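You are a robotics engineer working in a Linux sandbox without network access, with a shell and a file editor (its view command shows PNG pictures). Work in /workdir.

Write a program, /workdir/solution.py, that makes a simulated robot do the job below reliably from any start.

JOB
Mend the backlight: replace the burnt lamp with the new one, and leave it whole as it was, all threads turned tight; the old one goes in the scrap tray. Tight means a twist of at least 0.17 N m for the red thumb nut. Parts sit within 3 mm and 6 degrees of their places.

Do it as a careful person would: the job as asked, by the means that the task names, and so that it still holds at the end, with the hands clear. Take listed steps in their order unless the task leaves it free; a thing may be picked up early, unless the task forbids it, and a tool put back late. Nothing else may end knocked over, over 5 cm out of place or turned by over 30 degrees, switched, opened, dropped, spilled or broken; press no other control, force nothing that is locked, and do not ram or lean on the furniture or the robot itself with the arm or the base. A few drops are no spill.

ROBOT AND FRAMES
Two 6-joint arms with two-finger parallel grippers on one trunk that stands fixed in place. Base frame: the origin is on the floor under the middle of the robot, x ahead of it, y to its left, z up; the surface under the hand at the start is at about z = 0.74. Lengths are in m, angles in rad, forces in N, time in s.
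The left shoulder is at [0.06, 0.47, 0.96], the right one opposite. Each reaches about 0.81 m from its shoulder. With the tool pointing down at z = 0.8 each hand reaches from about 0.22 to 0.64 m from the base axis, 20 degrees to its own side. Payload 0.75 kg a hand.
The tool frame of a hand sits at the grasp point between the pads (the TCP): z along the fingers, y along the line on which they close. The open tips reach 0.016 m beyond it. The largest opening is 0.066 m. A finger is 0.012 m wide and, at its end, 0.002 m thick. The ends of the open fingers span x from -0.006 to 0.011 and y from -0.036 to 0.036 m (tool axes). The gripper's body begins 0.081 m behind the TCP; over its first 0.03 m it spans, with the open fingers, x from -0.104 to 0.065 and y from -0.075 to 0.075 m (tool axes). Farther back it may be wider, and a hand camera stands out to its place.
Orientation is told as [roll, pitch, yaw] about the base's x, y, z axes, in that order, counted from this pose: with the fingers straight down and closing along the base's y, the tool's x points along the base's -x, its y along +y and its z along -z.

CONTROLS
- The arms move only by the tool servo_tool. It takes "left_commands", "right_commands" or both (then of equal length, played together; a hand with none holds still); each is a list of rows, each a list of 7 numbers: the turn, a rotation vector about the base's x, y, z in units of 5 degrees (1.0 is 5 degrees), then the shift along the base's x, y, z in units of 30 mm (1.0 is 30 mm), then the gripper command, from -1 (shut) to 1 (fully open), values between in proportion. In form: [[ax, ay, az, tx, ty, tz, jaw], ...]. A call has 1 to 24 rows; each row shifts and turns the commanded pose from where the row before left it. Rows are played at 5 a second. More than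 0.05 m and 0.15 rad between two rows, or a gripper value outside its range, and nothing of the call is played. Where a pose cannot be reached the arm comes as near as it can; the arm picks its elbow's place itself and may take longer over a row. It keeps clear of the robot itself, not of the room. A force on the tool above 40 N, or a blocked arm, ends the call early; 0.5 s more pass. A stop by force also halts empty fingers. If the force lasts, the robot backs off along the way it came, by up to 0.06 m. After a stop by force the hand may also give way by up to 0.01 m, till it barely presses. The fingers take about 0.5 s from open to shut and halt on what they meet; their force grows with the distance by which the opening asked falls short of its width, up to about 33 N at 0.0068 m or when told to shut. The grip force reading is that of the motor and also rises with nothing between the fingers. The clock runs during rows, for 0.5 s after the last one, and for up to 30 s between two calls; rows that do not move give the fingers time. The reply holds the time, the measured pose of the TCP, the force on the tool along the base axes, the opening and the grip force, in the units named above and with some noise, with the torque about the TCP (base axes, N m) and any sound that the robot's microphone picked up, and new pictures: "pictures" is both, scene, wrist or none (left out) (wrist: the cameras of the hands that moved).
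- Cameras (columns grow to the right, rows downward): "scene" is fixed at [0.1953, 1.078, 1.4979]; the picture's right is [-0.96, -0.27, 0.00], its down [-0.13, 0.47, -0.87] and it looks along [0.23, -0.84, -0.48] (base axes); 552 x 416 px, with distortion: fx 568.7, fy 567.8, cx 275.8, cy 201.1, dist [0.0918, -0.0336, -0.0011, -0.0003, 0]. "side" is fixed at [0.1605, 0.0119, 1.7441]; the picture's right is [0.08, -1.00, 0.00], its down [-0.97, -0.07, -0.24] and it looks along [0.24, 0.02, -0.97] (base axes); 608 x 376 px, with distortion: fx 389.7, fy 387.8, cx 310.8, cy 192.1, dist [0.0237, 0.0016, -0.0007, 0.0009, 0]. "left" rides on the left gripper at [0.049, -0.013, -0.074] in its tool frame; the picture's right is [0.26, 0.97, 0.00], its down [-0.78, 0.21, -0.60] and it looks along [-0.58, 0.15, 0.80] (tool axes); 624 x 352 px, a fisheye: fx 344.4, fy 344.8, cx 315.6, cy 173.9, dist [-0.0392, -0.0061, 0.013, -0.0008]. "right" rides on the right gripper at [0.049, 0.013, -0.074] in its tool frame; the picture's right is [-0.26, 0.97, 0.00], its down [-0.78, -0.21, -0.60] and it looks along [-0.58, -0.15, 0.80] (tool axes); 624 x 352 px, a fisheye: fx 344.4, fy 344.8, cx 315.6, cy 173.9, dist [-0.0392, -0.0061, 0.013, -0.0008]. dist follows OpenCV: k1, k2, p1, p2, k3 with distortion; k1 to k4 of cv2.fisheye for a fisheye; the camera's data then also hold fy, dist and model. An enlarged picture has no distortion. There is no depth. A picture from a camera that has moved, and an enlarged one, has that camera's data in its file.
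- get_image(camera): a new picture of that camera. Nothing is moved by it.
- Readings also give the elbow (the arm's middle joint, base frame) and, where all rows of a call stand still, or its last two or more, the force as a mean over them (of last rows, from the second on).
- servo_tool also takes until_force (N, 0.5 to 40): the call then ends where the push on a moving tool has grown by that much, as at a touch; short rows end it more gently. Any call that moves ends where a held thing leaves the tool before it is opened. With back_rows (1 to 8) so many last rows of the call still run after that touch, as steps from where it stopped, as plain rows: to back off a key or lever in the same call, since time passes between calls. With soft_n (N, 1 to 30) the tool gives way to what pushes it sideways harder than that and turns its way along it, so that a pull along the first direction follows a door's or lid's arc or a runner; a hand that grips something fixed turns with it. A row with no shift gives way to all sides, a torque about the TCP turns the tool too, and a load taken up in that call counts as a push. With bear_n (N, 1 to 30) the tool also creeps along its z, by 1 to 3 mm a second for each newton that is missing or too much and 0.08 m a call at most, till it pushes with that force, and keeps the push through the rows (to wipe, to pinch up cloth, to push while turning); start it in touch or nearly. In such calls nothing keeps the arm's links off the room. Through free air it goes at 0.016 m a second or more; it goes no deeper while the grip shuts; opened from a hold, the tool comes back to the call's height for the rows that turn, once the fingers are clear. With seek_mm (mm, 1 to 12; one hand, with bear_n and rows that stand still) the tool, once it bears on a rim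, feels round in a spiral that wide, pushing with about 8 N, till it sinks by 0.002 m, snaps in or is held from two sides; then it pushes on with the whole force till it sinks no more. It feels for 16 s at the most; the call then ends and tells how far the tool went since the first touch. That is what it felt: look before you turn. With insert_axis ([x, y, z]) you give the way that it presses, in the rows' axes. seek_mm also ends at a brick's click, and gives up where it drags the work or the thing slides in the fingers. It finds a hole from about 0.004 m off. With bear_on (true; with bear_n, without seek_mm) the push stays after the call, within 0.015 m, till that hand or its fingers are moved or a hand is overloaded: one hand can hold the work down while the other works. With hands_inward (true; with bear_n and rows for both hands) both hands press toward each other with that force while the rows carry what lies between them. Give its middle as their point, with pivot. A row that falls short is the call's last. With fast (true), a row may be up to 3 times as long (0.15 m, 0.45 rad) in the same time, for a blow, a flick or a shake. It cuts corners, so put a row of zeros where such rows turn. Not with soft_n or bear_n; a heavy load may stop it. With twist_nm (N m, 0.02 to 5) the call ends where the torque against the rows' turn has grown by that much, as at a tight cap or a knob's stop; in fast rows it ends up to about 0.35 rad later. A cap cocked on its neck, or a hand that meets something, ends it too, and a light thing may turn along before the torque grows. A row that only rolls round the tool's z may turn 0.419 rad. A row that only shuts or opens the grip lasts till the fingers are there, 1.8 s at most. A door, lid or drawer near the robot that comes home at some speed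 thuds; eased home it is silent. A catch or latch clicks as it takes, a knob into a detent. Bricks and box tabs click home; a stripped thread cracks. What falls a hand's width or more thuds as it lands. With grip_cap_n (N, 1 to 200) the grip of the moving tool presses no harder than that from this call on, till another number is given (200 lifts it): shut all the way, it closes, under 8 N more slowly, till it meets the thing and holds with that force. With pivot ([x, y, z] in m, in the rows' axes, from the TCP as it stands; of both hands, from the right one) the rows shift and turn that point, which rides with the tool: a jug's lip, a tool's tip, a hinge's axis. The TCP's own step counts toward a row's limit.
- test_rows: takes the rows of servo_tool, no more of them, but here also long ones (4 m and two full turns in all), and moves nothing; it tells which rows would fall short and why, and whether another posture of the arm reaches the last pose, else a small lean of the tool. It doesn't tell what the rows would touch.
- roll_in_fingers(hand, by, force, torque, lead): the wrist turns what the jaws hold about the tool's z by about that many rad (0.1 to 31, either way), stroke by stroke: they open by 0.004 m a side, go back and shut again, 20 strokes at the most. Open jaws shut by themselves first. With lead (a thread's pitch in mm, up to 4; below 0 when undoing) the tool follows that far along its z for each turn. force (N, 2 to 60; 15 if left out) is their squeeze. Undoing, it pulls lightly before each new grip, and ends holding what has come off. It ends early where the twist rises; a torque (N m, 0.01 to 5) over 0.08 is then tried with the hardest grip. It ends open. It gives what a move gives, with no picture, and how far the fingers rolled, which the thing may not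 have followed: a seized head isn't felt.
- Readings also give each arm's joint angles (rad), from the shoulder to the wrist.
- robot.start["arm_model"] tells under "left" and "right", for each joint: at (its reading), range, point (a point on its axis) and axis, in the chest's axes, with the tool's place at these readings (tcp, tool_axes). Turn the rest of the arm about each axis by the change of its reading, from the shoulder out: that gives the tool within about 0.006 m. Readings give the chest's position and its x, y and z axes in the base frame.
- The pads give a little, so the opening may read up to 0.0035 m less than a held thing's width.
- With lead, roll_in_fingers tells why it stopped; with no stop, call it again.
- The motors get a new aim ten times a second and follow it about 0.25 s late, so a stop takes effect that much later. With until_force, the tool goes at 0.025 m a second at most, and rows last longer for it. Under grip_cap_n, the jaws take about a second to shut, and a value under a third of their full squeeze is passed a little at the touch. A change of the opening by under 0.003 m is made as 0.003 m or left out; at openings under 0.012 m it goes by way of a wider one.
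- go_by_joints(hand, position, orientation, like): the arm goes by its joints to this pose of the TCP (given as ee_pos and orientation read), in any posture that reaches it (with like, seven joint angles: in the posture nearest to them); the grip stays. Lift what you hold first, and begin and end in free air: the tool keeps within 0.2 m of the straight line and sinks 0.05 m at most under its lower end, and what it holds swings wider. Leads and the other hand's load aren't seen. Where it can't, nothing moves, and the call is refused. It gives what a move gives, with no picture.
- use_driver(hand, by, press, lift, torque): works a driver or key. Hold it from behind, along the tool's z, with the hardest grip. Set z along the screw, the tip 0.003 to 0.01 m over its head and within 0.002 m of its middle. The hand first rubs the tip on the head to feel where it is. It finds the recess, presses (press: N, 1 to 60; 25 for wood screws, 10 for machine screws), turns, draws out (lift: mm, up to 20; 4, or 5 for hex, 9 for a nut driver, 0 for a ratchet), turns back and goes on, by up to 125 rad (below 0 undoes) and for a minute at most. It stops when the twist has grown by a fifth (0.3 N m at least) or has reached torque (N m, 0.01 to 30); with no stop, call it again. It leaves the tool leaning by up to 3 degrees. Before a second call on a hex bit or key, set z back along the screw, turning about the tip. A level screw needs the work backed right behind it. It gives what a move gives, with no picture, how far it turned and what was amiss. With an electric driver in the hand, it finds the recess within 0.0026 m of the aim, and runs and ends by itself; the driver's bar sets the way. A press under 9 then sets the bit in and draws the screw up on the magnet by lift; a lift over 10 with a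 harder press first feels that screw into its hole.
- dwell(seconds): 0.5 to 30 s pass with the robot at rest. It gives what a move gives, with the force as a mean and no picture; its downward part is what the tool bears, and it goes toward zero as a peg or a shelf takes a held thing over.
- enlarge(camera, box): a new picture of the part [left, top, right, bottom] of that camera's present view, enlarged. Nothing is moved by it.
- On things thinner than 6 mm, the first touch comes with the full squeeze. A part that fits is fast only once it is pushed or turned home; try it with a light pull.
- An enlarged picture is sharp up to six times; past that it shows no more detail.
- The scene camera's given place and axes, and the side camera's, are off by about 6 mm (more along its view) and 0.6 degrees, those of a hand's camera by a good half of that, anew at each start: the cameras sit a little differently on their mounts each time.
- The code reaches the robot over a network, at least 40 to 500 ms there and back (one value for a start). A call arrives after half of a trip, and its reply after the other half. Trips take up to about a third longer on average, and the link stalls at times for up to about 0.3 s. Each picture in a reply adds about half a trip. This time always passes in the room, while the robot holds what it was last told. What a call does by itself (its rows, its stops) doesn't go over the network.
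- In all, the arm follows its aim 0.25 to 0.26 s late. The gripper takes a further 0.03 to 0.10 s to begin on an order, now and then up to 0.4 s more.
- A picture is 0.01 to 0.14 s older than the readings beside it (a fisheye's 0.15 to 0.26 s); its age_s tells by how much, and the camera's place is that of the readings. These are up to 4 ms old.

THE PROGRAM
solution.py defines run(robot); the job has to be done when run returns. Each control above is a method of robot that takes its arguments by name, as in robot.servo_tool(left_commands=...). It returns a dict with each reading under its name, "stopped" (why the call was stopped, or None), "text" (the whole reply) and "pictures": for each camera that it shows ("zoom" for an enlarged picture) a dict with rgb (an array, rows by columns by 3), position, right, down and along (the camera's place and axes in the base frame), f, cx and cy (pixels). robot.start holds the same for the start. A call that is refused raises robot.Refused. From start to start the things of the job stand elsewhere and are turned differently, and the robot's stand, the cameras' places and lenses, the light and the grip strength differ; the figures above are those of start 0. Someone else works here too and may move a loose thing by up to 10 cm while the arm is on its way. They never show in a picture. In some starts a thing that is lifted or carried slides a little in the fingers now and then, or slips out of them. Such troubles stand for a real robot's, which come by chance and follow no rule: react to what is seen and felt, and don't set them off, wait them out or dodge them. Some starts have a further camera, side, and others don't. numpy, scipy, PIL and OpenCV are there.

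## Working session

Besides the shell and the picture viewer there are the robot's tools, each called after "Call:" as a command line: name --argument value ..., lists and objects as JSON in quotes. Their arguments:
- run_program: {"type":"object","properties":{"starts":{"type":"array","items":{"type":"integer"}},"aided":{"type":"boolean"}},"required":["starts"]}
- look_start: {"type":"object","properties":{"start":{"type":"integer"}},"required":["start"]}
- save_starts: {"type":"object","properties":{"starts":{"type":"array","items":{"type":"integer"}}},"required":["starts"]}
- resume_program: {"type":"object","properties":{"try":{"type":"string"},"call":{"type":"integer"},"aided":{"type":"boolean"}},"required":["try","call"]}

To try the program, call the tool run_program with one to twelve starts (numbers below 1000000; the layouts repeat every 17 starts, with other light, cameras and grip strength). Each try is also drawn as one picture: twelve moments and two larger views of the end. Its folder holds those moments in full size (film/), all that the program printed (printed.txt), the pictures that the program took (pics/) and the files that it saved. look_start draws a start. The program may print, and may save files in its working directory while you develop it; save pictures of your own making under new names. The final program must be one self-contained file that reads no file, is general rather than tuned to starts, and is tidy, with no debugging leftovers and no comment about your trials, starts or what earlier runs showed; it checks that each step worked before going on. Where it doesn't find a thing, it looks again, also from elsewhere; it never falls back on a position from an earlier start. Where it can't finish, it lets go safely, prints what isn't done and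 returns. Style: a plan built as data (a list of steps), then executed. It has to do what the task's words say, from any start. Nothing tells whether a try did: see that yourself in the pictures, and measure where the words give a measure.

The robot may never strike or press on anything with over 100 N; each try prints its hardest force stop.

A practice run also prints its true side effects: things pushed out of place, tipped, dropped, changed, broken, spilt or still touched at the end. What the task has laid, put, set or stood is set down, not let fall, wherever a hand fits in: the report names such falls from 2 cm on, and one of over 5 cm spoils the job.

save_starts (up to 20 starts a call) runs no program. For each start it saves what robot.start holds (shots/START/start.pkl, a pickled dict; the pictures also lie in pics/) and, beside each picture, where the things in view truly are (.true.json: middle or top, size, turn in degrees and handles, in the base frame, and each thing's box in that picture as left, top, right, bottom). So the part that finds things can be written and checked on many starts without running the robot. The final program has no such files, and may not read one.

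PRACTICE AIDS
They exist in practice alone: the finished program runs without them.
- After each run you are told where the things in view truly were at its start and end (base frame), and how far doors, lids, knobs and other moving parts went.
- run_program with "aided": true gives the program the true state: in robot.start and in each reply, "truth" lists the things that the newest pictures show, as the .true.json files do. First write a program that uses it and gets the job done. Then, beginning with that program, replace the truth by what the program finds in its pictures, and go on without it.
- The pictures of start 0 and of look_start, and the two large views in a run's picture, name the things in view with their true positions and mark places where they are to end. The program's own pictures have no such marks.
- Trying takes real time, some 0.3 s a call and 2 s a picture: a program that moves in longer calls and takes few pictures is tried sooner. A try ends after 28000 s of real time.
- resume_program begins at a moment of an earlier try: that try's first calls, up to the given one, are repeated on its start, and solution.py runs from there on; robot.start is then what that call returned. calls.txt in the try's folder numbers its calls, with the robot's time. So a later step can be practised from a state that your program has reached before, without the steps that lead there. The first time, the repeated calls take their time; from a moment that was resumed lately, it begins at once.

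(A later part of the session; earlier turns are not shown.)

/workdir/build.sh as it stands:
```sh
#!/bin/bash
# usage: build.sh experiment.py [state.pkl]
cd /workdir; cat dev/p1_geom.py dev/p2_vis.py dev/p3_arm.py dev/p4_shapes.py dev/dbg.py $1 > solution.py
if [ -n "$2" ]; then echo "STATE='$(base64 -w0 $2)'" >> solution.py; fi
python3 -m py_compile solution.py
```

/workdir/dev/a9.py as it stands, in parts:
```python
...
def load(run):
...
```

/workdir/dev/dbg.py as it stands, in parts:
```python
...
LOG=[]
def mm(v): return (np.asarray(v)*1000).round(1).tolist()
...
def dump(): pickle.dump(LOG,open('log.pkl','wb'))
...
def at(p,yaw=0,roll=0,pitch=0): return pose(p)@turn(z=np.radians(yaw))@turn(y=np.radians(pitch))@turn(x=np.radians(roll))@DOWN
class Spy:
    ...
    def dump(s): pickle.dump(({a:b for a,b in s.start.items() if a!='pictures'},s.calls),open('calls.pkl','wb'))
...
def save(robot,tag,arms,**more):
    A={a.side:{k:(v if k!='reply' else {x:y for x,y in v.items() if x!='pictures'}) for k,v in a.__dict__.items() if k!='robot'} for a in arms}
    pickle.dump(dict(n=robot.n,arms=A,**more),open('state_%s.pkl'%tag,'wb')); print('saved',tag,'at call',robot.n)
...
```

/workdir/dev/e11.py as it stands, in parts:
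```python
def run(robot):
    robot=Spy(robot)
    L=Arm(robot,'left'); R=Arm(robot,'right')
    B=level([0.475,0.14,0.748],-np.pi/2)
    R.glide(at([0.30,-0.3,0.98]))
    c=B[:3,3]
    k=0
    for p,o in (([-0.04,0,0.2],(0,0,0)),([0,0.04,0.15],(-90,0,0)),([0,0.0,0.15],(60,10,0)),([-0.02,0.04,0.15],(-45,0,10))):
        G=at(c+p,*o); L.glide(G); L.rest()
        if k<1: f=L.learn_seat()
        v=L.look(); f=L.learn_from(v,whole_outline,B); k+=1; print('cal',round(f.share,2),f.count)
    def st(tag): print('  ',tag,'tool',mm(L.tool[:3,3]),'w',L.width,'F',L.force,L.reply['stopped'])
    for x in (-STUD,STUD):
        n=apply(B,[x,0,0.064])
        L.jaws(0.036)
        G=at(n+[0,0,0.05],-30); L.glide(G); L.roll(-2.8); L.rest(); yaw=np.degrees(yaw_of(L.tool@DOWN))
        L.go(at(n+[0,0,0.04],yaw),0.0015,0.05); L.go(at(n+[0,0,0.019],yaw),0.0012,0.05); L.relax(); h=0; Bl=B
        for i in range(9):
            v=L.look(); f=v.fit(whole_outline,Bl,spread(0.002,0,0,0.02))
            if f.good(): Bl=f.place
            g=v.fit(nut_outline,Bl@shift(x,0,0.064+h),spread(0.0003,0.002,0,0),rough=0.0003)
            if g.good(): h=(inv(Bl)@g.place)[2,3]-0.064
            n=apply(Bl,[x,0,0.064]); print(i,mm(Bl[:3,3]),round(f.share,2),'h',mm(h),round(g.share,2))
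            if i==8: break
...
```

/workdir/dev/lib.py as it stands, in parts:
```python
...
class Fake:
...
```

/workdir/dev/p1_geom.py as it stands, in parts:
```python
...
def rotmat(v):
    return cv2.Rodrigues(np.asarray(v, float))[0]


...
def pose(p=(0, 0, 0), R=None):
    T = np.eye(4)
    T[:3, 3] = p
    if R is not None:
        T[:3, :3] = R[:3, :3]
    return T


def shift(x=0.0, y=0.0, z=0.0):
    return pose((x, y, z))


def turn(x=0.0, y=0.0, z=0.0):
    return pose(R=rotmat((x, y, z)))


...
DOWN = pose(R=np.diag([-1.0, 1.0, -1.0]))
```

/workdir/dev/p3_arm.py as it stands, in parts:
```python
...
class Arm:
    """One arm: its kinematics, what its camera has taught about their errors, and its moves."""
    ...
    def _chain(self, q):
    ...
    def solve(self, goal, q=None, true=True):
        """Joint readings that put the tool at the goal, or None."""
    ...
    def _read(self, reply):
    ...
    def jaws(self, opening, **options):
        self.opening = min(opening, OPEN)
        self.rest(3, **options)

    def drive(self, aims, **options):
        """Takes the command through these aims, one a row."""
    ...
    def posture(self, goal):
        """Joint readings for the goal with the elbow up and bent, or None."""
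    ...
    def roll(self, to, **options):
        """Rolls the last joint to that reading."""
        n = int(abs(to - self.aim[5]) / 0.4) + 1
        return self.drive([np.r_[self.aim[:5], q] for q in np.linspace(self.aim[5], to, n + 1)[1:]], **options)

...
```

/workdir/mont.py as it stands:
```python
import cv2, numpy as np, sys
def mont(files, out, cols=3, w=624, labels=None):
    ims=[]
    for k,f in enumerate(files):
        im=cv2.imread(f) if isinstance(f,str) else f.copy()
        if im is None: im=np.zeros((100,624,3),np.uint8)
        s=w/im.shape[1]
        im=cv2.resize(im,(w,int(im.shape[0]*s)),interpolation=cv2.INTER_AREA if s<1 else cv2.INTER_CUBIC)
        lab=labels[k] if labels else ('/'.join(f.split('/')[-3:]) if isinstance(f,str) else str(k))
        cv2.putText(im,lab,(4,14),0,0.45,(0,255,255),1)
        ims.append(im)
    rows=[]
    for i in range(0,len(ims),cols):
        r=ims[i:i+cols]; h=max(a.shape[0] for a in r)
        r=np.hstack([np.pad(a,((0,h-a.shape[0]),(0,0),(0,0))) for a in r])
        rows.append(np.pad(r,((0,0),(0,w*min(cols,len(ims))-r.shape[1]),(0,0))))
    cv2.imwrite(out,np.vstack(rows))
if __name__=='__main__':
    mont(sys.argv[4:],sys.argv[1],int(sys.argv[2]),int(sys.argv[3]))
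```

Call:
run_program --starts '[2]' --aided true

```text
start 2: the program crashed; ended at 175 s after 109 calls; force stops 1, the hardest at 40 N; side effects: lb nut1 is still touched; picture: runs/019_start2/film.png
truly, at the start (base frame, m): new lamp middle [0.342, -0.13, 0.753], turned -7.0 degrees; white reflector middle [0.475, 0.14, 0.774], turned -90.0 degrees; blue diffuser frame middle [0.475, 0.14, 0.788], turned -90.0 degrees; opal pane middle [0.475, 0.14, 0.796], turned -90.0 degrees; wooden field frame middle [0.475, 0.14, 0.806], turned -90.0 degrees; red thumb nut middle [0.475, 0.208, 0.819], turned -90.0 degrees; red thumb nut middle [0.475, 0.072, 0.819], turned -90.0 degrees; scrap tray top [0.52, -0.095, 0.752], turned 90.0 degrees; backlight base middle [0.475, 0.14, 0.786], turned -90.0 degrees; repair kit board middle [0.45, 0.14, 0.748], turned -90.0 degrees; scrap tray middle [0.52, -0.095, 0.76], turned -90.0 degrees; backlight leaflet middle [0.748, 0.089, 0.873], turned -81.0 degrees
truly, at the end (base frame, m): new lamp middle [0.342, -0.13, 0.753], turned -7.0 degrees; white reflector middle [0.475, 0.14, 0.774], turned -90.0 degrees; blue diffuser frame middle [0.475, 0.14, 0.788], turned -90.0 degrees; opal pane middle [0.475, 0.14, 0.796], turned -90.0 degrees; wooden field frame middle [0.475, 0.14, 0.806], turned -90.0 degrees; red thumb nut middle [0.392, 0.209, 0.755], turned -48.0 degrees; red thumb nut middle [0.476, 0.072, 0.819], turned -91.0 degrees; scrap tray top [0.52, -0.095, 0.752], turned 90.0 degrees; backlight base middle [0.475, 0.14, 0.786], turned -90.0 degrees; repair kit board middle [0.45, 0.14, 0.748], turned -90.0 degrees; scrap tray middle [0.52, -0.095, 0.76], turned -90.0 degrees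; backlight leaflet middle [0.748, 0.089, 0.873], turned -81.0 degrees
cal 1.0 257
cal 0.96 415
cal 0.95 333
cal 0.94 236
0 [475.0, 140.3, 747.8] 0.8 h -0.2 0.9
1 [475.2, 140.0, 747.7] 0.85 h 0.7 0.88
2 [475.1, 140.0, 747.6] 0.92 h 1.4 0.88
3 [475.1, 139.9, 747.6] 0.94 h 2.3 0.88
4 [475.0, 139.9, 747.7] 0.93 h 3.2 0.9
5 [475.1, 139.7, 747.5] 0.93 h 4.1 0.83
6 [474.9, 139.9, 747.6] 0.93 h 5.1 0.88
7 [474.9, 139.9, 747.4] 0.92 h 5.8 0.88
8 [474.6, 140.1, 746.9] 0.93 h 5.9 0.87
   shut tool [473.2, 208.6, 836.4] w 0.023 F [ 4.7 -3.1  0.5] None
   up tool [471.5, 209.3, 855.2] w 0.023 F [ 0.6 -0.7 -4.7] None
   down tool [390.2, 208.5, 765.8] w 0.023 F [-3.7  1.2  8. ] None
{'new lamp0': [0.342, -0.13, 0.753, -7.0, 0], 'white reflector1': [0.475, 0.14, 0.774, -90.0, 0], 'blue diffuser frame2': [0.475, 0.14, 0.788, -90.0, 0], 'opal pane3': [0.475, 0.14, 0.796, -90.0, 0], 'wooden field frame4': [0.475, 0.14, 0.806, -90.0, 0], 'red thumb nut5': [0.392, 0.209, 0.755, -48.0, 0], 'red thumb nut6': [0.475, 0.072, 0.819, -90.0, 0], 'repair kit board8': [0.45, 0.14, 0.748, -90.0, 0], 'backlight base9': [0.475, 0.14, 0.786, -90.0, 0], 'scrap tray10': [0.52, -0.095, 0.76, -90.0, 0], 'backlight leaflet11': [0.748, 0.089, 0.873, -81.0, 0]}
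0 [476.3, 140.2, 747.4] 0.99 h -0.6 0.89
Traceback (most recent call last):
  File "solution.py", line 630, in run
    if norm(miss[:2])>0.002 or abs(miss[2])>0.002: L.go(G,0.0012,0.05); L.relax()
                                                   ~~~~^^^^^^^^^^^^^^^
  File "solution.py", line 516, in go
    raise Failed("the %s hand was stopped on its way" % self.side)
<run_path>.Failed: the left hand was stopped on its way
```

```bash
cd /workdir; tail -22 runs/019_start2/calls.txt | cut -c1-260; ls runs/019_start2/pics | tail -4
```

```text
88 144.6 s servo_tool
89 145.6 s servo_tool
90 147.2 s servo_tool
91 148.8 s servo_tool
92 150.4 s servo_tool
93 152.0 s servo_tool
94 153.6 s servo_tool
95 155.2 s servo_tool
96 156.8 s servo_tool
97 158.5 s servo_tool
98 159.7 s servo_tool
99 161.3 s servo_tool
100 162.9 s servo_tool
101 164.5 s servo_tool
102 166.1 s servo_tool
103 167.8 s servo_tool
104 169.4 s servo_tool
105 171.0 s servo_tool
106 172.6 s servo_tool
107 173.4 s servo_tool
108 173.5 s enlarge
109 174.8 s servo_tool
104_zoom.json
104_zoom.png
135_zoom.json
135_zoom.png
```

View /workdir/runs/019_start2/film.png

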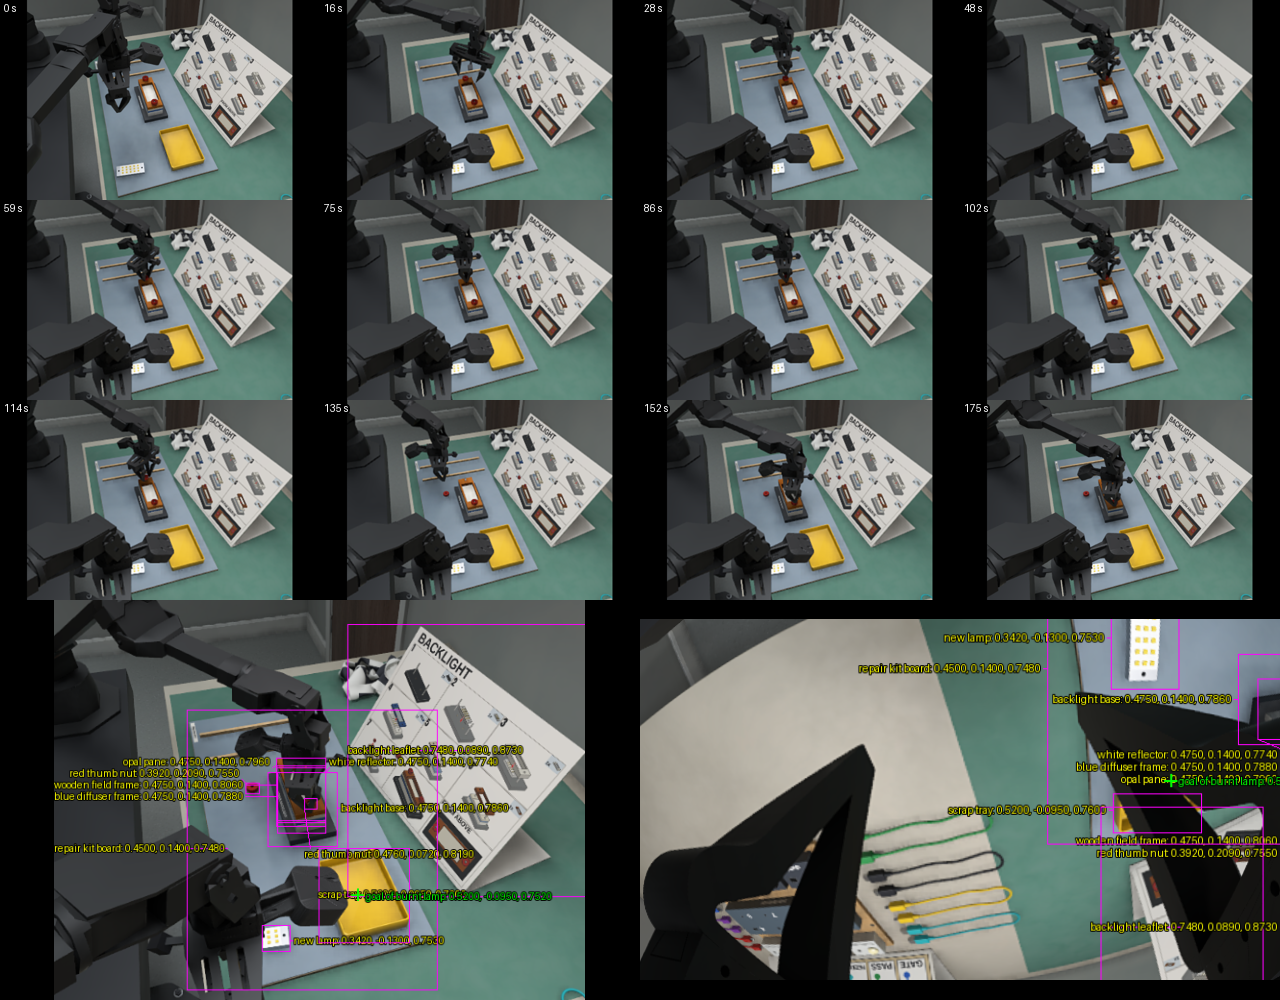

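```bash
cd /workdir; python3 - <<'E'
s=open('dev/e11.py').read()
s=s.replace("def run(robot):\n    robot=Spy(robot)\n","def run(robot):\n    robot=Spy(robot)\n    try: main(robot)\n    finally: dump(); robot.dump()\ndef main(robot):\n")
s=s.replace("        L.jaws(0.036)\n        G=at(n+[0,0,0.05]","        L.jaws(0.036); save(robot,'n%d'%(x>0),[L,R],B=B)\n        G=at(n+[0,0,0.05]")
open('dev/e11.py','w').write(s)
E
./build.sh dev/e11.py; python3 mont.py view/m.png 2 500 runs/019_start2/pics/104_zoom.png runs/019_start2/pics/135_zoom.png
```

```text
(no output)
```

View /workdir/view/m.png

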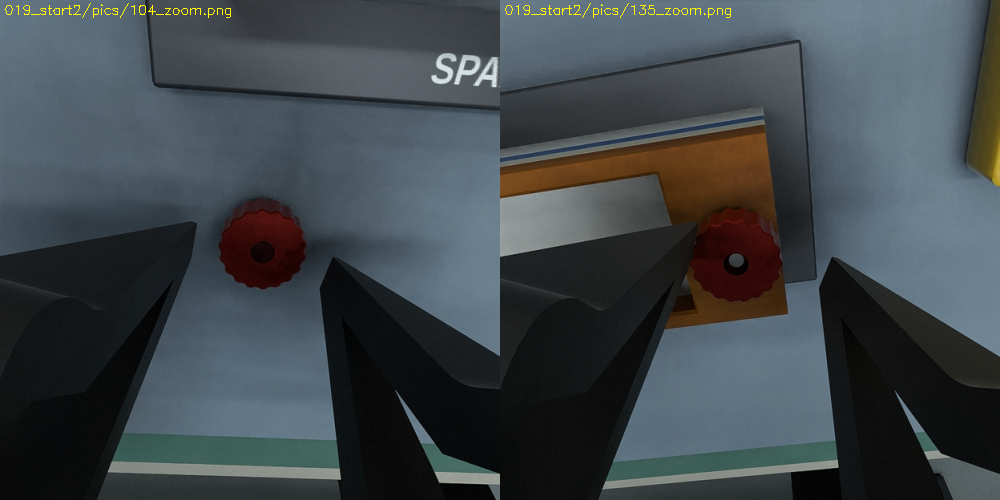

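Call:
run_program --starts '[2]'

```text
start 2: the program crashed; ended at 281 s after 174 calls; force stops 1, the hardest at 40 N; side effects: lb base is still touched; picture: runs/020_start2/film.png
truly, at the start (base frame, m): new lamp middle [0.342, -0.13, 0.753], turned -7.0 degrees; white reflector middle [0.475, 0.14, 0.774], turned -90.0 degrees; blue diffuser frame middle [0.475, 0.14, 0.788], turned -90.0 degrees; opal pane middle [0.475, 0.14, 0.796], turned -90.0 degrees; wooden field frame middle [0.475, 0.14, 0.806], turned -90.0 degrees; red thumb nut middle [0.475, 0.208, 0.819], turned -90.0 degrees; red thumb nut middle [0.475, 0.072, 0.819], turned -90.0 degrees; scrap tray top [0.52, -0.095, 0.752], turned 90.0 degrees; backlight base middle [0.475, 0.14, 0.786], turned -90.0 degrees; repair kit board middle [0.45, 0.14, 0.748], turned -90.0 degrees; scrap tray middle [0.52, -0.095, 0.76], turned -90.0 degrees; backlight leaflet middle [0.748, 0.089, 0.873], turned -81.0 degrees
truly, at the end (base frame, m): new lamp middle [0.342, -0.13, 0.753], turned -7.0 degrees; white reflector middle [0.432, 0.144, 0.774], turned -113.0 degrees; blue diffuser frame middle [0.432, 0.144, 0.788], turned -113.0 degrees; opal pane middle [0.432, 0.144, 0.796], turned -113.0 degrees; wooden field frame middle [0.432, 0.144, 0.806], turned -113.0 degrees; red thumb nut middle [0.392, 0.208, 0.755], turned -48.0 degrees; red thumb nut middle [0.342, -0.089, 0.755], turned -82.0 degrees; scrap tray top [0.52, -0.095, 0.752], turned 90.0 degrees; backlight base middle [0.432, 0.144, 0.786], turned -113.0 degrees; repair kit board middle [0.45, 0.14, 0.748], turned -90.0 degrees; scrap tray middle [0.52, -0.095, 0.76], turned -90.0 degrees; backlight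 leaflet middle [0.748, 0.089, 0.873], turned -81.0 degrees
cal 1.0 257
cal 0.96 415
cal 0.95 334
cal 0.94 234
saved n0 at call 16
0 [475.3, 139.6, 747.5] 0.82 h -0.2 0.92
1 [475.2, 140.0, 747.7] 0.81 h 0.4 0.88
2 [475.0, 139.8, 747.6] 0.83 h 1.3 0.88
3 [475.1, 140.0, 747.4] 0.94 h 2.4 0.92
4 [474.9, 139.8, 747.6] 0.94 h 3.3 0.88
5 [475.0, 140.0, 747.4] 0.93 h 4.3 0.88
6 [474.8, 139.9, 747.4] 0.93 h 5.2 0.88
7 [475.0, 139.9, 747.4] 0.93 h 5.8 0.88
8 [474.8, 139.8, 747.4] 0.92 h 6.0 0.9
   shut tool [471.8, 208.6, 835.2] w 0.023 F [ 5.  -1.5  0.5] None
   up tool [469.3, 208.7, 854.1] w 0.023 F [ 1.3 -1.  -4.3] None
   down tool [389.4, 207.3, 765.0] w 0.023 F [-4.8  3.5  8.3] None
{}
saved n1 at call 88
0 [475.5, 140.0, 747.3] 0.92 h -0.6 0.93
1 [472.9, 140.2, 747.9] 0.84 h 0.2 0.92
2 [473.0, 140.3, 747.5] 0.92 h 0.8 0.93
3 [472.4, 140.8, 746.6] 0.96 h 1.8 0.92
4 [472.0, 140.4, 747.5] 0.95 h 2.8 0.92
5 [469.2, 141.3, 747.2] 0.97 h 3.4 0.88
6 [468.3, 142.0, 746.0] 0.96 h 4.3 0.88
7 [467.3, 141.5, 747.1] 0.94 h 5.0 0.88
8 [467.2, 141.4, 747.2] 0.95 h 5.0 0.18
   shut tool [459.0, 75.3, 833.4] w 0.0053 F [ 1.4 -0.9  0.4] None
   up tool [454.7, 78.7, 840.0] w 0.0053 F [ -5.6   4.9 -16.6] None
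Traceback (most recent call last):
  File "solution.py", line 607, in run
    try: main(robot)
         ~~~~^^^^^^^
  File "solution.py", line 637, in main
    p=apply(B,[x,-0.085,0]); L.glide(at([p[0],p[1],L.tool[2,3]],yaw)); L.go(at(p+[0,0,0.025],yaw)); L.glide(at(p+[0,0,0.016],yaw),0.02,free=False); st('down')
                                                                       ~~~~^^^^^^^^^^^^^^^^^^^^^^^
  File "solution.py", line 516, in go
    raise Failed("the %s hand was stopped on its way" % self.side)
<run_path>.Failed: the left hand was stopped on its way
```

```bash
cd /workdir; cat > dev/a10.py <<'E'
import sys; sys.path.insert(0,'dev'); from lib import *
start,calls=pickle.load(open(sys.argv[1]+'/calls.pkl','rb')); a,b=int(sys.argv[2]),int(sys.argv[3]); side=sys.argv[4] if len(sys.argv)>4 else 'left'
for i,(n,k,r) in enumerate(calls[a:b],a+1):
    if n!='servo_tool' or side+'_commands' not in k: print(i,n); continue
    rows=np.array(k[side+'_commands']); t=[l for l in r['text'].split('\n') if 'short' in l or 'reach' in l or 'allow' in l or 'stop' in l]
    print(i,len(rows),'cmd',mm(rows[:,3:6].sum(0)*0.03),(rows[:,:3].sum(0)*5).round(1),'pos',mm(r[side+'_ee_pos']),'q',np.array(r[side+'_joint angles']),'F',r[side+'_ft_force'],' '.join(t)[:120])
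E
python3 dev/a10.py runs/020_start2 88 125
```

```text
89 24 cmd [73.9, -124.5, -8.4] [ -4.4  -1.4 148.1] pos [467.1, 82.4, 855.9] q [ 0.775  0.867  0.     0.883 -0.038  1.395 -0.024] F [-8.4, 9.1, -0.5] left joints allow a turn about the tool's z of: [2.967, -2.967]
90 3 cmd [7.1, -11.8, 0.3] [-0.6 -0.2 13.9] pos [473.2, 69.2, 854.9] q [ 0.784  0.946  0.     0.733 -0.037  1.466  0.222] F [-8.4, 8.7, 1.3] left joints allow a turn about the tool's z of: [3.142, -2.793]
91 8 cmd [-0.2, -0.0, -0.0] [   6.1    3.5 -173.2] pos [473.1, 69.3, 856.0] q [ 0.784  0.958  0.     0.709 -0.04   1.491 -2.794] F [-8.4, 8.1, 0.4] left joints allow a turn about the tool's z of: [0.175, -5.76]
92 1 cmd [0.0, 0.0, 0.0] [0. 0. 0.] pos [473.2, 68.9, 856.5] q [ 0.784  0.958  0.     0.705 -0.038  1.492 -2.8  ] F [-10.0, 9.7, 0.0] left joints allow a turn about the tool's z of: [0.175, -5.76]
93 2 cmd [5.4, 0.9, 8.3] [-1.4 -1.7  0.2] pos [476.4, 69.0, 852.8] q [ 0.782  0.958  0.     0.717 -0.045  1.466 -2.8  ] F [10.3, -10.9, -0.1] left joints allow a turn about the tool's z of: [0.175, -5.76]
94 5 cmd [-2.7, 2.6, -18.1] [ 1.   1.  -0.2] pos [475.4, 70.9, 847.9] q [ 0.78   0.948  0.     0.756 -0.042  1.436 -2.801] F [-4.0, 4.2, 1.3] left joints allow a turn about the tool's z of: [0.175, -5.76]
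95 5 cmd [-0.5, -0.8, 1.8] [-0.2 -0.2 -0.1] pos [474.1, 69.6, 849.1] q [ 0.784  0.948  0.     0.75  -0.044  1.443 -2.798] F [-3.8, 5.1, 0.8] left joints allow a turn about the tool's z of: [0.175, -5.76]
96 5 cmd [0.1, -0.1, 1.2] [-0.2 -0.1 -0. ] pos [475.5, 68.6, 849.3] q [ 0.782  0.948  0.     0.75  -0.038  1.435 -2.801] F [3.2, -3.6, 2.0] left joints allow a turn about the tool's z of: [0.175, -5.76]
97 5 cmd [-0.5, 0.3, 1.1] [ 0.  -0.1 -0. ] pos [476.4, 68.7, 849.7] q [ 0.78   0.948  0.     0.747 -0.04   1.435 -2.801] F [1.2, -2.0, 1.5] left joints allow a turn about the tool's z of: [0.175, -5.76]
98 5 cmd [-1.0, 0.3, 0.9] [ 0.1 -0.  -0. ] pos [474.7, 68.4, 852.5] q [ 0.785  0.939  0.     0.754 -0.045  1.436 -2.798] F [-8.1, 8.6, 0.5] left joints allow a turn about the tool's z of: [0.175, -5.76]
99 3 cmd [-0.7, -0.2, -21.6] [-0.2  0.3 -0.1] pos [474.9, 68.3, 833.0] q [ 0.785  0.956  0.     0.787 -0.045  1.386 -2.798] F [1.9, -1.4, 3.3] left joints allow a turn about the tool's z of: [0.175, -5.76]
100 5 cmd [0.2, 0.9, -1.2] [ 0.2 -0.1 -0. ] pos [473.6, 69.3, 827.3] q [ 0.784  0.956  0.     0.806 -0.044  1.37  -2.796] F [7.5, -8.0, 6.5] left joints allow a turn about the tool's z of: [0.175, -5.76]
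101 5 cmd [0.4, -0.0, 1.6] [-0.   0.  -0.1] pos [472.7, 69.0, 832.3] q [ 0.785  0.948  0.     0.808 -0.044  1.375 -2.801] F [2.7, -1.6, 2.7] left joints allow a turn about the tool's z of: [0.175, -5.76]
102 5 cmd [0.8, 0.1, -0.9] [-0.   0.   0.1] pos [474.9, 69.4, 833.0] q [ 0.782  0.949  0.     0.799 -0.042  1.377 -2.803] F [0.4, -1.4, 3.4] left joints allow a turn about the tool's z of: [0.175, -5.76]
103 5 cmd [-0.3, -0.1, -1.3] [0.1 0.1 0.1] pos [474.7, 70.5, 827.9] q [ 0.78   0.958  0.     0.799 -0.04   1.377 -2.803] F [-9.7, 9.1, -0.1] left joints allow a turn about the tool's z of: [0.175, -5.76]
104 5 cmd [-0.2, -0.6, 1.3] [-0.  -0.1  0. ] pos [473.4, 70.9, 827.5] q [ 0.782  0.958  0.     0.803 -0.042  1.379 -2.801] F [3.8, -4.2, 1.2] left joints allow a turn about the tool's z of: [0.175, -5.76]
105 5 cmd [0.5, -0.8, 1.5] [-0.2 -0.2  0. ] pos [473.9, 66.7, 831.7] q [ 0.785  0.958  0.     0.789 -0.04   1.382 -2.794] F [-0.5, 1.4, 2.5] left joints allow a turn about the tool's z of: [0.175, -5.76]
106 5 cmd [0.3, 1.2, -0.6] [ 0.1 -0.  -0.1] pos [476.6, 69.5, 830.5] q [ 0.78   0.96   0.     0.789 -0.042  1.379 -2.798] F [-5.5, 5.0, 1.5] left joints allow a turn about the tool's z of: [0.175, -5.76]
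107 5 cmd [-1.1, -0.1, -0.0] [ 0.1  0.1 -0.1] pos [473.1, 69.9, 831.0] q [ 0.785  0.946  0.     0.813 -0.045  1.37  -2.801] F [0.7, -0.5, 2.5] left joints allow a turn about the tool's z of: [0.175, -5.76]
108 1 cmd [-0.7, -2.6, 10.1] [-0.6 -0.6 -0.1] pos [473.3, 69.6, 830.9] q [ 0.785  0.946  0.     0.815 -0.045  1.367 -2.801] F [5.7, -6.2, 0.7] left joints allow a turn about the tool's z of: [0.175, -5.76]
109 enlarge
110 3 cmd [0.0, 0.0, 0.0] [0. 0. 0.] pos [473.4, 69.9, 830.8] q [ 0.784  0.946  0.     0.815 -0.045  1.367 -2.801] F [4.9, -4.5, -0.9] left joints allow a turn about the tool's z of: [0.175, -5.76]
111 15 cmd [0.0, 0.1, 0.0] [-17.8  -2.1 320.4] pos [470.8, 70.8, 831.5] q [ 0.784  0.948  0.     0.81  -0.037  1.386  2.789] F [0.8, -1.5, 3.6] left joints allow a turn about the tool's z of: [5.76, -0.175]
112 3 cmd [0.0, 0.0, 0.0] [0. 0. 0.] pos [471.3, 70.5, 832.2] q [ 0.784  0.948  0.     0.808 -0.038  1.384  2.798] F [-3.9, 3.9, -1.0] left joints allow a turn about the tool's z of: [5.76, -0.175]
113 14 cmd [-0.0, -0.1, -0.0] [  17.8    2.1 -320.4] pos [471.9, 69.3, 828.3] q [ 0.787  0.951  0.     0.813 -0.045  1.37  -2.793] F [4.8, -5.6, -1.6] left joints allow a turn about the tool's z of: [0.175, -5.76]
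114 1 cmd [1.5, 0.0, 1.1] [ 0. -0. -0.] pos [472.1, 69.2, 831.0] q [ 0.787  0.951  0.     0.805 -0.045  1.379 -2.796] F [-3.4, 3.9, -1.7] left joints allow a turn about the tool's z of: [0.175, -5.76]
115 enlarge
116 3 cmd [0.0, 0.0, 0.0] [0. 0. 0.] pos [471.9, 69.3, 831.3] q [ 0.787  0.951  0.     0.805 -0.045  1.381 -2.796] F [-5.7, 4.4, 0.0] left joints allow a turn about the tool's z of: [0.175, -5.76]
117 15 cmd [0.0, 0.1, 0.0] [-17.9  -2.1 320.5] pos [471.9, 68.4, 832.1] q [ 0.785  0.958  0.     0.787 -0.035  1.396  2.787] F [7.3, -7.1, 4.6] left joints allow a turn about the tool's z of: [5.76, -0.175]
118 3 cmd [0.0, 0.0, 0.0] [0. 0. 0.] pos [472.7, 68.1, 831.7] q [ 0.785  0.955  0.     0.794 -0.037  1.384  2.793] F [7.8, -7.7, 0.9] left joints allow a turn about the tool's z of: [5.76, -0.175]
119 14 cmd [-0.0, -0.1, -0.0] [  17.8    2.1 -320.4] pos [473.9, 70.2, 831.1] q [ 0.785  0.955  0.     0.798 -0.047  1.384 -2.791] F [6.5, -7.0, -0.9] left joints allow a turn about the tool's z of: [0.175, -5.76]
120 1 cmd [-1.5, -0.4, 0.4] [-0.  0. -0.] pos [473.2, 70.5, 829.4] q [ 0.785  0.955  0.     0.803 -0.047  1.381 -2.793] F [10.5, -10.7, -1.5] left joints allow a turn about the tool's z of: [0.175, -5.76]
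121 enlarge
122 1 cmd [-2.4, -2.6, 5.6] [-0.8 -0.4 -0.3] pos [470.8, 68.8, 830.9] q [ 0.787  0.941  0.     0.827 -0.04   1.361 -2.794] F [10.3, -11.5, -2.4] left joints allow a turn about the tool's z of: [0.175, -5.76]
123 1 cmd [0.1, 2.0, -7.4] [0.6 0.5 0.5] pos [470.7, 68.6, 831.0] q [ 0.787  0.939  0.     0.827 -0.04   1.361 -2.794] F [2.9, -3.4, -2.1] left joints allow a turn about the tool's z of: [0.175, -5.76]
124 3 cmd [0.0, 0.0, 0.0] [0. 0. 0.] pos [471.4, 69.4, 831.0] q [ 0.785  0.939  0.     0.827 -0.042  1.361 -2.794] F [3.6, -3.3, -0.2] left joints allow a turn about the tool's z of: [0.175, -5.76]
125 14 cmd [0.0, 0.1, 0.0] [-17.4  -0.5 320. ] pos [471.4, 69.1, 831.8] q [ 0.785  0.941  0.     0.822 -0.038  1.367  2.794] F [1.1, -1.5, 0.6] left joints allow a turn about the tool's z of: [5.76, -0.175]
```

```bash
cd /workdir; cat > dev/a11.py <<'E'
import sys; sys.path.insert(0,'dev'); from lib import *
def track(run,side='left'):
    start,calls=pickle.load(open(run+'/calls.pkl','rb'))
    A=Arm(Fake(start),side); C=rd(start,side); qs=A.q.copy(); out=[]
    for i,(n,k,r) in enumerate(calls,1):
        if n!='servo_tool' or side+'_commands' not in k: continue
        rows=np.array(k[side+'_commands']); path=[]
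        for row in rows:
            C=pose(C[:3,3]+row[3:6]*0.03,rotmat(row[:3]*np.radians(5))@C[:3,:3]); s=A.solve(C,qs,true=False); qs=qs if s is None else s; path.append(qs)
        A._read(r); J=A._chain(A.q)[1]; W=np.r_[r[side+'_ft_force'],r[side+'_ft_torque']]
        out.append(dict(i=i,q=A.q.copy(),cmd=qs.copy(),tau=-J.T@W,path=np.array(path),C=C,stopped=r['stopped'],t=r['t']))
        if r['stopped']: C=rd(r,side); qs=A.q.copy()
    return A,out
if __name__=='__main__':
    A,out=track(sys.argv[1])
    for o in out:
        if int(sys.argv[2])<=o['i']<=int(sys.argv[3]): print(o['i'],len(o['path']),'q',(o['q'][:5]*1000).round(0),'lead',((o['cmd']-o['q'])[:5]*1000).round(1),'tau',o['tau'][:5].round(2))
E
python3 dev/a11.py runs/020_start2 17 34; echo; python3 dev/a11.py runs/020_start2 89 125
```

```text
17 4 q [ 577.  574. 1393.  -38. 1167.] lead [  4.  -17.5  -2.2 -13.2  -7.1] tau [ 0.06 -0.16  2.83  0.15  2.11]
18 8 q [ 577.  572. 1395.  -39. 1166.] lead [ -3.9 -33.8  27.    9.3 -47.5] tau [-0.02 -1.47 -1.23 -0.09 -0.23]
19 1 q [ 577.  572. 1395.  -40. 1166.] lead [ -4.  -33.7  27.3  10.1 -47.9] tau [ 0.02 -1.51 -1.07 -0.09 -0.13]
20 2 q [ 585.  598. 1399.  -42. 1138.] lead [ -3.4 -12.3  34.6   5.9 -50.5] tau [-0.09  1.59  1.07 -0.11  0.01]
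21 5 q [ 581.  595. 1405.  -41. 1136.] lead [ -6.  -11.7  32.4   4.6 -51.3] tau [-0.51  1.28  0.88 -0.18 -0.  ]
22 3 q [ 581.  630. 1416.  -41. 1091.] lead [ -6.  -15.4  40.9   4.5 -59.7] tau [ 0.33  1.07  0.5   0.06 -0.2 ]
23 1 q [ 582.  630. 1416.  -43. 1088.] lead [ -4.1 -27.6  31.3   8.9 -47.3] tau [ 0.64 -0.27 -0.56  0.31 -0.33]
25 3 q [ 582.  630. 1416.  -45. 1089.] lead [ -3.3 -27.4  31.3  11.1 -48. ] tau [ 0.05  0.03 -0.29  0.09 -0.25]
26 14 q [ 580.  628. 1418.  -37. 1088.] lead [ -6.6 -19.8  18.9  17.7 -32.5] tau [0.73 0.66 1.39 0.23 0.74]
27 3 q [ 580.  628. 1419.  -36. 1087.] lead [ -6.5 -19.5  18.1  17.3 -31.4] tau [0.04 0.43 1.76 0.13 1.01]
28 14 q [ 581.  627. 1420.  -44. 1084.] lead [ -3.1 -24.   28.   10.1 -43.6] tau [ 0.28 -0.09  0.33  0.17  0.38]
29 1 q [ 581.  627. 1419.  -42. 1088.] lead [ -1.9 -25.7  30.8   8.3 -47.9] tau [-0.24 -0.24  0.17 -0.01  0.36]
31 3 q [ 580.  626. 1422.  -41. 1083.] lead [ -1.6 -24.3  27.6   7.6 -43.5] tau [-0.14  1.61  3.03 -0.01  1.43]
32 14 q [ 582.  626. 1417.  -41. 1091.] lead [ -8.2 -19.1  21.4  22.2 -36.7] tau [-0.16  1.28  1.49 -0.09  0.44]
33 3 q [ 581.  626. 1418.  -39. 1086.] lead [ -7.8 -19.1  20.3  20.2 -31.8] tau [-0.16 -0.19  0.17  0.02  0.35]
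34 14 q [ 583.  626. 1418.  -44. 1092.] lead [ -4.1 -24.6  32.2  10.1 -52.7] tau [ 0.39 -0.79 -1.62  0.1  -0.79]

89 24 q [ 775.  866.  883.  -39. 1396.] lead [  9.1   6.5 -18.5 -12.5   6.4] tau [ 0.43 -1.43 -3.14  0.06 -2.34]
90 3 q [ 783.  946.  734.  -37. 1467.] lead [  5.    7.1 -24.1  -9.5  12.2] tau [ 0.23 -0.54 -2.44  0.01 -2.44]
91 8 q [ 784.  957.  709.  -40. 1490.] lead [ -0.5 -32.   54.9   6.6 -59.6] tau [-0.02 -0.9  -2.46 -0.   -2.25]
92 1 q [ 784.  958.  705.  -38. 1492.] lead [ -0.1 -32.8  58.2   4.7 -61.1] tau [-0.01 -1.26 -2.98 -0.   -2.6 ]
93 2 q [ 782.  958.  718.  -45. 1466.] lead [ -4.5 -64.1  78.9   6.9 -75.8] tau [-0.39  1.36  3.25 -0.15  2.81]
94 5 q [ 780.  946.  757.  -43. 1437.] lead [ -2.7 -31.4  59.6   4.8 -62. ] tau [ 0.16  0.01 -1.08 -0.   -1.24]
95 5 q [ 784.  947.  751.  -44. 1443.] lead [ -4.9 -37.2  68.8   6.4 -70.8] tau [ 0.61 -0.45 -1.47  0.13 -1.47]
96 5 q [ 781.  947.  751.  -38. 1435.] lead [ -2.9 -42.3  75.5   2.1 -69. ] tau [-0.18  1.47  1.53 -0.09  0.75]
97 5 q [ 780.  948.  748.  -39. 1435.] lead [ -1.2 -48.1  84.4   1.4 -70.7] tau [-0.28  0.93  0.8  -0.21  0.27]
98 5 q [ 785.  939.  755.  -46. 1437.] lead [ -4.5 -44.9  84.5   6.2 -73.7] tau [ 0.32 -0.77 -2.43  0.   -2.15]
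99 3 q [ 785.  956.  788.  -46. 1386.] lead [ -5.3 -41.9  86.2  12.4 -77.4] tau [0.14 2.02 1.39 0.18 0.29]
100 5 q [ 784.  956.  807.  -43. 1369.] lead [ -4.7 -42.   71.5   5.6 -64.1] tau [-0.23  4.94  4.49  0.01  1.94]
101 5 q [ 786.  947.  809.  -43. 1376.] lead [ -6.8 -33.4  66.1   6.  -66.6] tau [0.39 1.73 1.36 0.14 0.4 ]
102 5 q [ 782.  949.  801.  -41. 1378.] lead [ -4.3 -32.3  69.6   4.7 -67.4] tau [-0.43  1.92  1.14 -0.15  0.07]
103 5 q [ 780.  958.  800.  -40. 1377.] lead [ -2.3 -38.5  69.    3.3 -66.3] tau [-0.1  -1.64 -3.26 -0.13 -2.49]
104 5 q [ 782.  957.  804.  -42. 1378.] lead [ -2.9 -39.1  64.4   4.5 -67.4] tau [-0.21  1.23  1.59 -0.11  0.92]
105 5 q [ 785.  958.  789.  -39. 1382.] lead [ -5.8 -40.9  77.1   1.1 -71.2] tau [ 0.41  1.09  0.22  0.14 -0.45]
106 5 q [ 780.  959.  790.  -41. 1379.] lead [ -1.3 -43.6  80.3   2.  -69.9] tau [-0.14  0.05 -1.29 -0.07 -1.34]
107 5 q [ 785.  946.  814.  -45. 1371.] lead [ -4.6 -32.2  59.7   5.4 -61.9] tau [ 0.05  1.34  0.75  0.05 -0.03]
108 1 q [ 784.  945.  816.  -44. 1367.] lead [ -0.6 -51.   61.7   5.  -57.9] tau [-0.27  1.39  2.27  0.02  1.58]
110 3 q [ 785.  945.  816.  -46. 1368.] lead [ -0.7 -51.1  61.6   6.9 -58.4] tau [0.09 0.14 1.23 0.18 1.12]
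111 15 q [ 784.  947.  810.  -37. 1387.] lead [ -5.1 -43.   47.9  13.6 -58.1] tau [-0.32  2.28  1.48 -0.16  0.33]
112 3 q [ 784.  946.  809.  -38. 1385.] lead [ -5.1 -42.3  49.   14.3 -56.5] tau [ 0.08 -1.45 -1.88 -0.07 -1.28]
113 14 q [ 787.  951.  814.  -44. 1370.] lead [ -2.8 -56.3  63.4   5.3 -60.4] tau [-0.38  0.08  1.46 -0.13  1.5 ]
114 1 q [ 787.  950.  806.  -45. 1379.] lead [ -4.9 -51.4  59.3   6.6 -62. ] tau [ 0.26 -1.44 -1.61  0.01 -0.83]
116 3 q [ 787.  950.  806.  -45. 1381.] lead [ -5.  -51.2  59.8   6.3 -64.2] tau [-0.46 -0.71 -1.61 -0.01 -1.21]
117 15 q [ 785.  958.  788.  -35. 1396.] lead [ -7.9 -49.   58.1  11.9 -59.5] tau [-0.    3.62  3.6  -0.07  1.71]
118 3 q [ 785.  955.  795.  -37. 1385.] lead [ -8.  -46.1  50.9  14.  -48.6] tau [-0.04  1.74  2.86  0.01  2.01]
119 14 q [ 784.  954.  798.  -48. 1384.] lead [ -2.2 -55.2  67.    8.6 -66.7] tau [-0.33  0.66  2.1  -0.03  1.85]
120 1 q [ 784.  954.  803.  -47. 1381.] lead [  0.  -60.1  69.3   7.5 -66.8] tau [-0.23  0.88  3.17  0.06  2.78]
122 1 q [ 787.  939.  828.  -41. 1362.] lead [  1.6 -64.1  63.1   6.6 -60.6] tau [-0.62  0.52  3.18 -0.11  2.98]
123 1 q [ 788.  939.  828.  -41. 1361.] lead [ -1.1 -49.7  60.5   5.8 -58.6] tau [-0.26 -0.57  0.59 -0.02  0.95]
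124 3 q [ 786.  939.  828.  -41. 1362.] lead [  0.7 -49.8  60.5   6.1 -59.1] tau [0.14 0.5  1.19 0.27 0.95]
125 14 q [ 785.  940.  822.  -38. 1367.] lead [ -3.6 -42.   47.8  17.8 -46. ] tau [-0.21  0.79  0.86 -0.01  0.57]
```

```bash
cd /workdir; cat > dev/a12.py <<'E'
import sys; sys.path.insert(0,'dev'); from lib import *
from scipy.optimize import least_squares
def load(run,side='left'):
    start,calls=pickle.load(open(run+'/calls.pkl','rb'))
    A=Arm(Fake(start),side); C=rd(start,side); out=[]
    for i,(n,k,r) in enumerate(calls,1):
        if n!='servo_tool' or side+'_commands' not in k: continue
        if r['stopped']: break
        path=[]
        for row in np.array(k[side+'_commands']): C=pose(C[:3,3]+row[3:6]*0.03,rotmat(row[:3]*np.radians(5))@C[:3,:3]); path.append(C)
        A._read(r); out.append((i,A.q.copy(),path,r))
    return start,A,out
def leads(A,out,x):
    return np.array([A.solve(shift(*x[:3])@p[-1]@turn(x[3],x[4]),q,true=False)-q for i,q,p,r in out])
if __name__=='__main__':
  for run,n in (('runs/020_start2',120),('runs/013_start2',100),('runs/007_start2',100),('runs/006_start5',100),('runs/005_start19',100)):
    try: start,A,out=load(run)
    except Exception as e: print(run,e); continue
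    out=[o for o in out if o[0]<n]
    if len(out)<8: continue
    w=1/np.array([4,15,6,3,4])
    f=lambda x:np.r_[((leads(A,out,x)[:,:5]-np.r_[0,x[5],x[6],0,x[7]])*1000*w).ravel()]
    s=least_squares(f,np.zeros(8),diff_step=None,x_scale=0.001,loss='soft_l1')
    C0=shift(*s.x[:3])@rd(start,'left')@turn(s.x[3],s.x[4])
    print(run,len(out),'start',start['left_ee_pos'],start['left_orientation'],'offs',(s.x*1000).round(1),'cmd',C0[:3,3],Rotation.from_matrix((C0@DOWN)[:3,:3]).as_euler('xyz'))
    print('  std',(leads(A,out,s.x)*1000).std(0).round(1), 'model at',np.array(start['arm_model']['left']['at']))
E
python3 dev/a12.py
```

```text
runs/020_start2 101 start [0.3619, 0.2072, 0.9941] [0.009, 0.012, -0.002] offs [  2.3  -2.1   2.2  12.9 -15.   -6.3  -9.1  -7.7] cmd [0.3642 0.2051 0.9963] [-0.0039 -0.003  -0.002 ]
  std [2.  9.2 7.2 2.2 4.6 5.2] model at [0.7156 0.1646 0.     1.5811 0.0014 1.4111 0.7123]
runs/013_start2 80 start [0.3619, 0.2072, 0.9941] [0.009, 0.012, -0.002] offs [  0.5  -0.9   9.1  12.8 -13.6 -17.6  -5.3   1.8] cmd [0.3624 0.2063 1.0032] [-0.0038 -0.0016 -0.002 ]
  std [1.2 5.9 3.9 1.7 3.6 5.8] model at [0.7156 0.1646 0.     1.5811 0.0014 1.4111 0.7123]
runs/007_start2 [Errno 2] No such file or directory: 'runs/007_start2/calls.pkl'
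runs/006_start5 [Errno 2] No such file or directory: 'runs/006_start5/calls.pkl'
runs/005_start19 [Errno 2] No such file or directory: 'runs/005_start19/calls.pkl'
```

```bash
cd /workdir; python3 - <<'E'
import pickle,numpy as np
for s in (0,1,3,5,8,12,21,1001):
    d=pickle.load(open('shots/%d/start.pkl'%s,'rb')); print(s,d['left_ee_pos'],d['left_orientation'],d['right_ee_pos'],d['right_orientation'])
E
cat > dev/e12.py <<'E'
def run(robot):
    robot=Spy(robot)
    try: main(robot)
    finally: dump(); robot.dump()
def main(robot):
    global SAG
    SAG=SAG*0
    L=Arm(robot,'left')
    r=robot.go_by_joints(hand='left',position=[0.40,0.2,0.95],orientation=[0,0,0]); print(r['text']); L._read(r)
    L.aim=L.solve(at([0.40,0.2,0.95]),true=False)
    def to(q): L.drive([q]); LOG.append((tag,L.aim.copy(),L.q.copy(),L.force.copy(),L.reply['t']))
    for P in ([0.475,0.072,0.87],[0.475,0.208,0.87]):
        q0=L.posture(at(P,-45)); L.drive(list(np.linspace(L.aim,q0,8)[1:]))
        tag='roll'
        for a in (-2.8,-1.4,0,1.4,2.8,1.4,0,-1.4,-2.8,0): L.roll(a); LOG.append((tag,L.aim.copy(),L.q.copy(),L.force.copy(),L.reply['t']))
        q0=L.aim.copy()
        tri=np.r_[np.arange(0,10),np.arange(10,-10,-1),np.arange(-10,10),np.arange(10,0,-1)]/10
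        for tag,wig in (('plain',0),('wiggle',0.02)):
            for i,t in enumerate(tri):
                to(q0+np.array([0.010*t,0.030*t,0.015*tri[(i+10)%60],0.010*tri[(i+10)%60],-0.012*t,wig*(-1)**i]))
E
./build.sh dev/e12.py
```

```text
0 [0.3426, 0.2395, 1.0938] [0.009, 0.011, -0.002] [0.3481, -0.0527, 0.9719] [-0.014, 0.01, 0.005]
1 [0.3895, 0.148, 0.9724] [0.013, 0.012, -0.003] [0.3269, -0.1329, 1.0139] [-0.012, 0.007, 0.002]
3 [0.4501, 0.3662, 1.0247] [0.004, 0.016, -0.002] [0.3455, -0.0691, 1.0362] [-0.014, 0.01, 0.003]
5 [0.3391, 0.0954, 0.9724] [0.014, 0.01, -0.004] [0.3586, -0.2129, 1.0596] [-0.009, 0.014, 0.004]
8 [0.3385, 0.0992, 0.9722] [0.014, 0.011, -0.003] [0.3845, -0.16, 0.9736] [-0.009, 0.011, 0.005]
12 [0.3396, 0.0956, 1.0111] [0.014, 0.009, -0.003] [0.3238, -0.1397, 1.0612] [-0.007, 0.01, 0.005]
21 [0.414, 0.3209, 1.045] [0.007, 0.014, -0.002] [0.3505, -0.0384, 0.9966] [-0.014, 0.01, 0.003]
1001 [0.3391, 0.0948, 0.9728] [0.012, 0.011, -0.005] [0.3108, -0.168, 1.0688] [-0.012, 0.009, 0.003]
```

Call:
run_program --starts '[2]' --aided true

```text
start 2: the program ran to its end; ended at 232 s after 263 calls; force stops 0; side effects: none; picture: runs/021_start2/film.png
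truly, at the start (base frame, m): new lamp middle [0.342, -0.13, 0.753], turned -7.0 degrees; white reflector middle [0.475, 0.14, 0.774], turned -90.0 degrees; blue diffuser frame middle [0.475, 0.14, 0.788], turned -90.0 degrees; opal pane middle [0.475, 0.14, 0.796], turned -90.0 degrees; wooden field frame middle [0.475, 0.14, 0.806], turned -90.0 degrees; red thumb nut middle [0.475, 0.208, 0.819], turned -90.0 degrees; red thumb nut middle [0.475, 0.072, 0.819], turned -90.0 degrees; scrap tray top [0.52, -0.095, 0.752], turned 90.0 degrees; backlight base middle [0.475, 0.14, 0.786], turned -90.0 degrees; repair kit board middle [0.45, 0.14, 0.748], turned -90.0 degrees; scrap tray middle [0.52, -0.095, 0.76], turned -90.0 degrees; backlight leaflet middle [0.748, 0.089, 0.873], turned -81.0 degrees
truly, at the end (base frame, m): new lamp middle [0.342, -0.13, 0.753], turned -7.0 degrees; white reflector middle [0.475, 0.14, 0.774], turned -90.0 degrees; blue diffuser frame middle [0.475, 0.14, 0.788], turned -90.0 degrees; opal pane middle [0.475, 0.14, 0.796], turned -90.0 degrees; wooden field frame middle [0.475, 0.14, 0.806], turned -90.0 degrees; red thumb nut middle [0.475, 0.208, 0.819], turned -90.0 degrees; red thumb nut middle [0.475, 0.072, 0.819], turned -90.0 degrees; scrap tray top [0.52, -0.095, 0.752], turned 90.0 degrees; backlight base middle [0.475, 0.14, 0.786], turned -90.0 degrees; repair kit board middle [0.45, 0.14, 0.748], turned -90.0 degrees; backlight leaflet middle [0.748, 0.089, 0.873], turned -81.0 degrees; scrap tray middle [0.52, -0.095, 0.76], turned -90.0 degrees
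t: 0.9
left_ee_pos: [0.3958, 0.2033, 0.9445]
left_orientation: [0.011, 0.014, 0.0]
left_ft_force: [-5.3, 4.2, -0.5]
left_ft_torque: [0.09, 0.09, 0.03]
left_gripper_width: 0.066
left_gripper_force: 0.1
left_joint angles: [0.67, 0.298, 0.0, 1.56, 0.002, 1.302, 0.67]
left_elbow: [0.1738, 0.38, 1.229]
right_ee_pos: [0.3398, -0.0929, 1.0391]
right_orientation: [-0.011, 0.012, 0.007]
right_ft_force: [-1.5, -1.1, -0.8]
right_ft_torque: [0.19, -0.07, 0.02]
right_gripper_width: 0.066
right_gripper_force: 0.1
right_joint angles: [0.932, 0.408, 0.0, 1.073, 0.003, 1.677, 0.925]
right_elbow: [0.1641, -0.3309, 1.2119]
chest position: [0.0002, -0.0001, 0.9599]
chest axes: [[1.0, 0.0, 0.0], [0.0, 1.0, 0.0], [0.0, 0.0, 1.0]]
```

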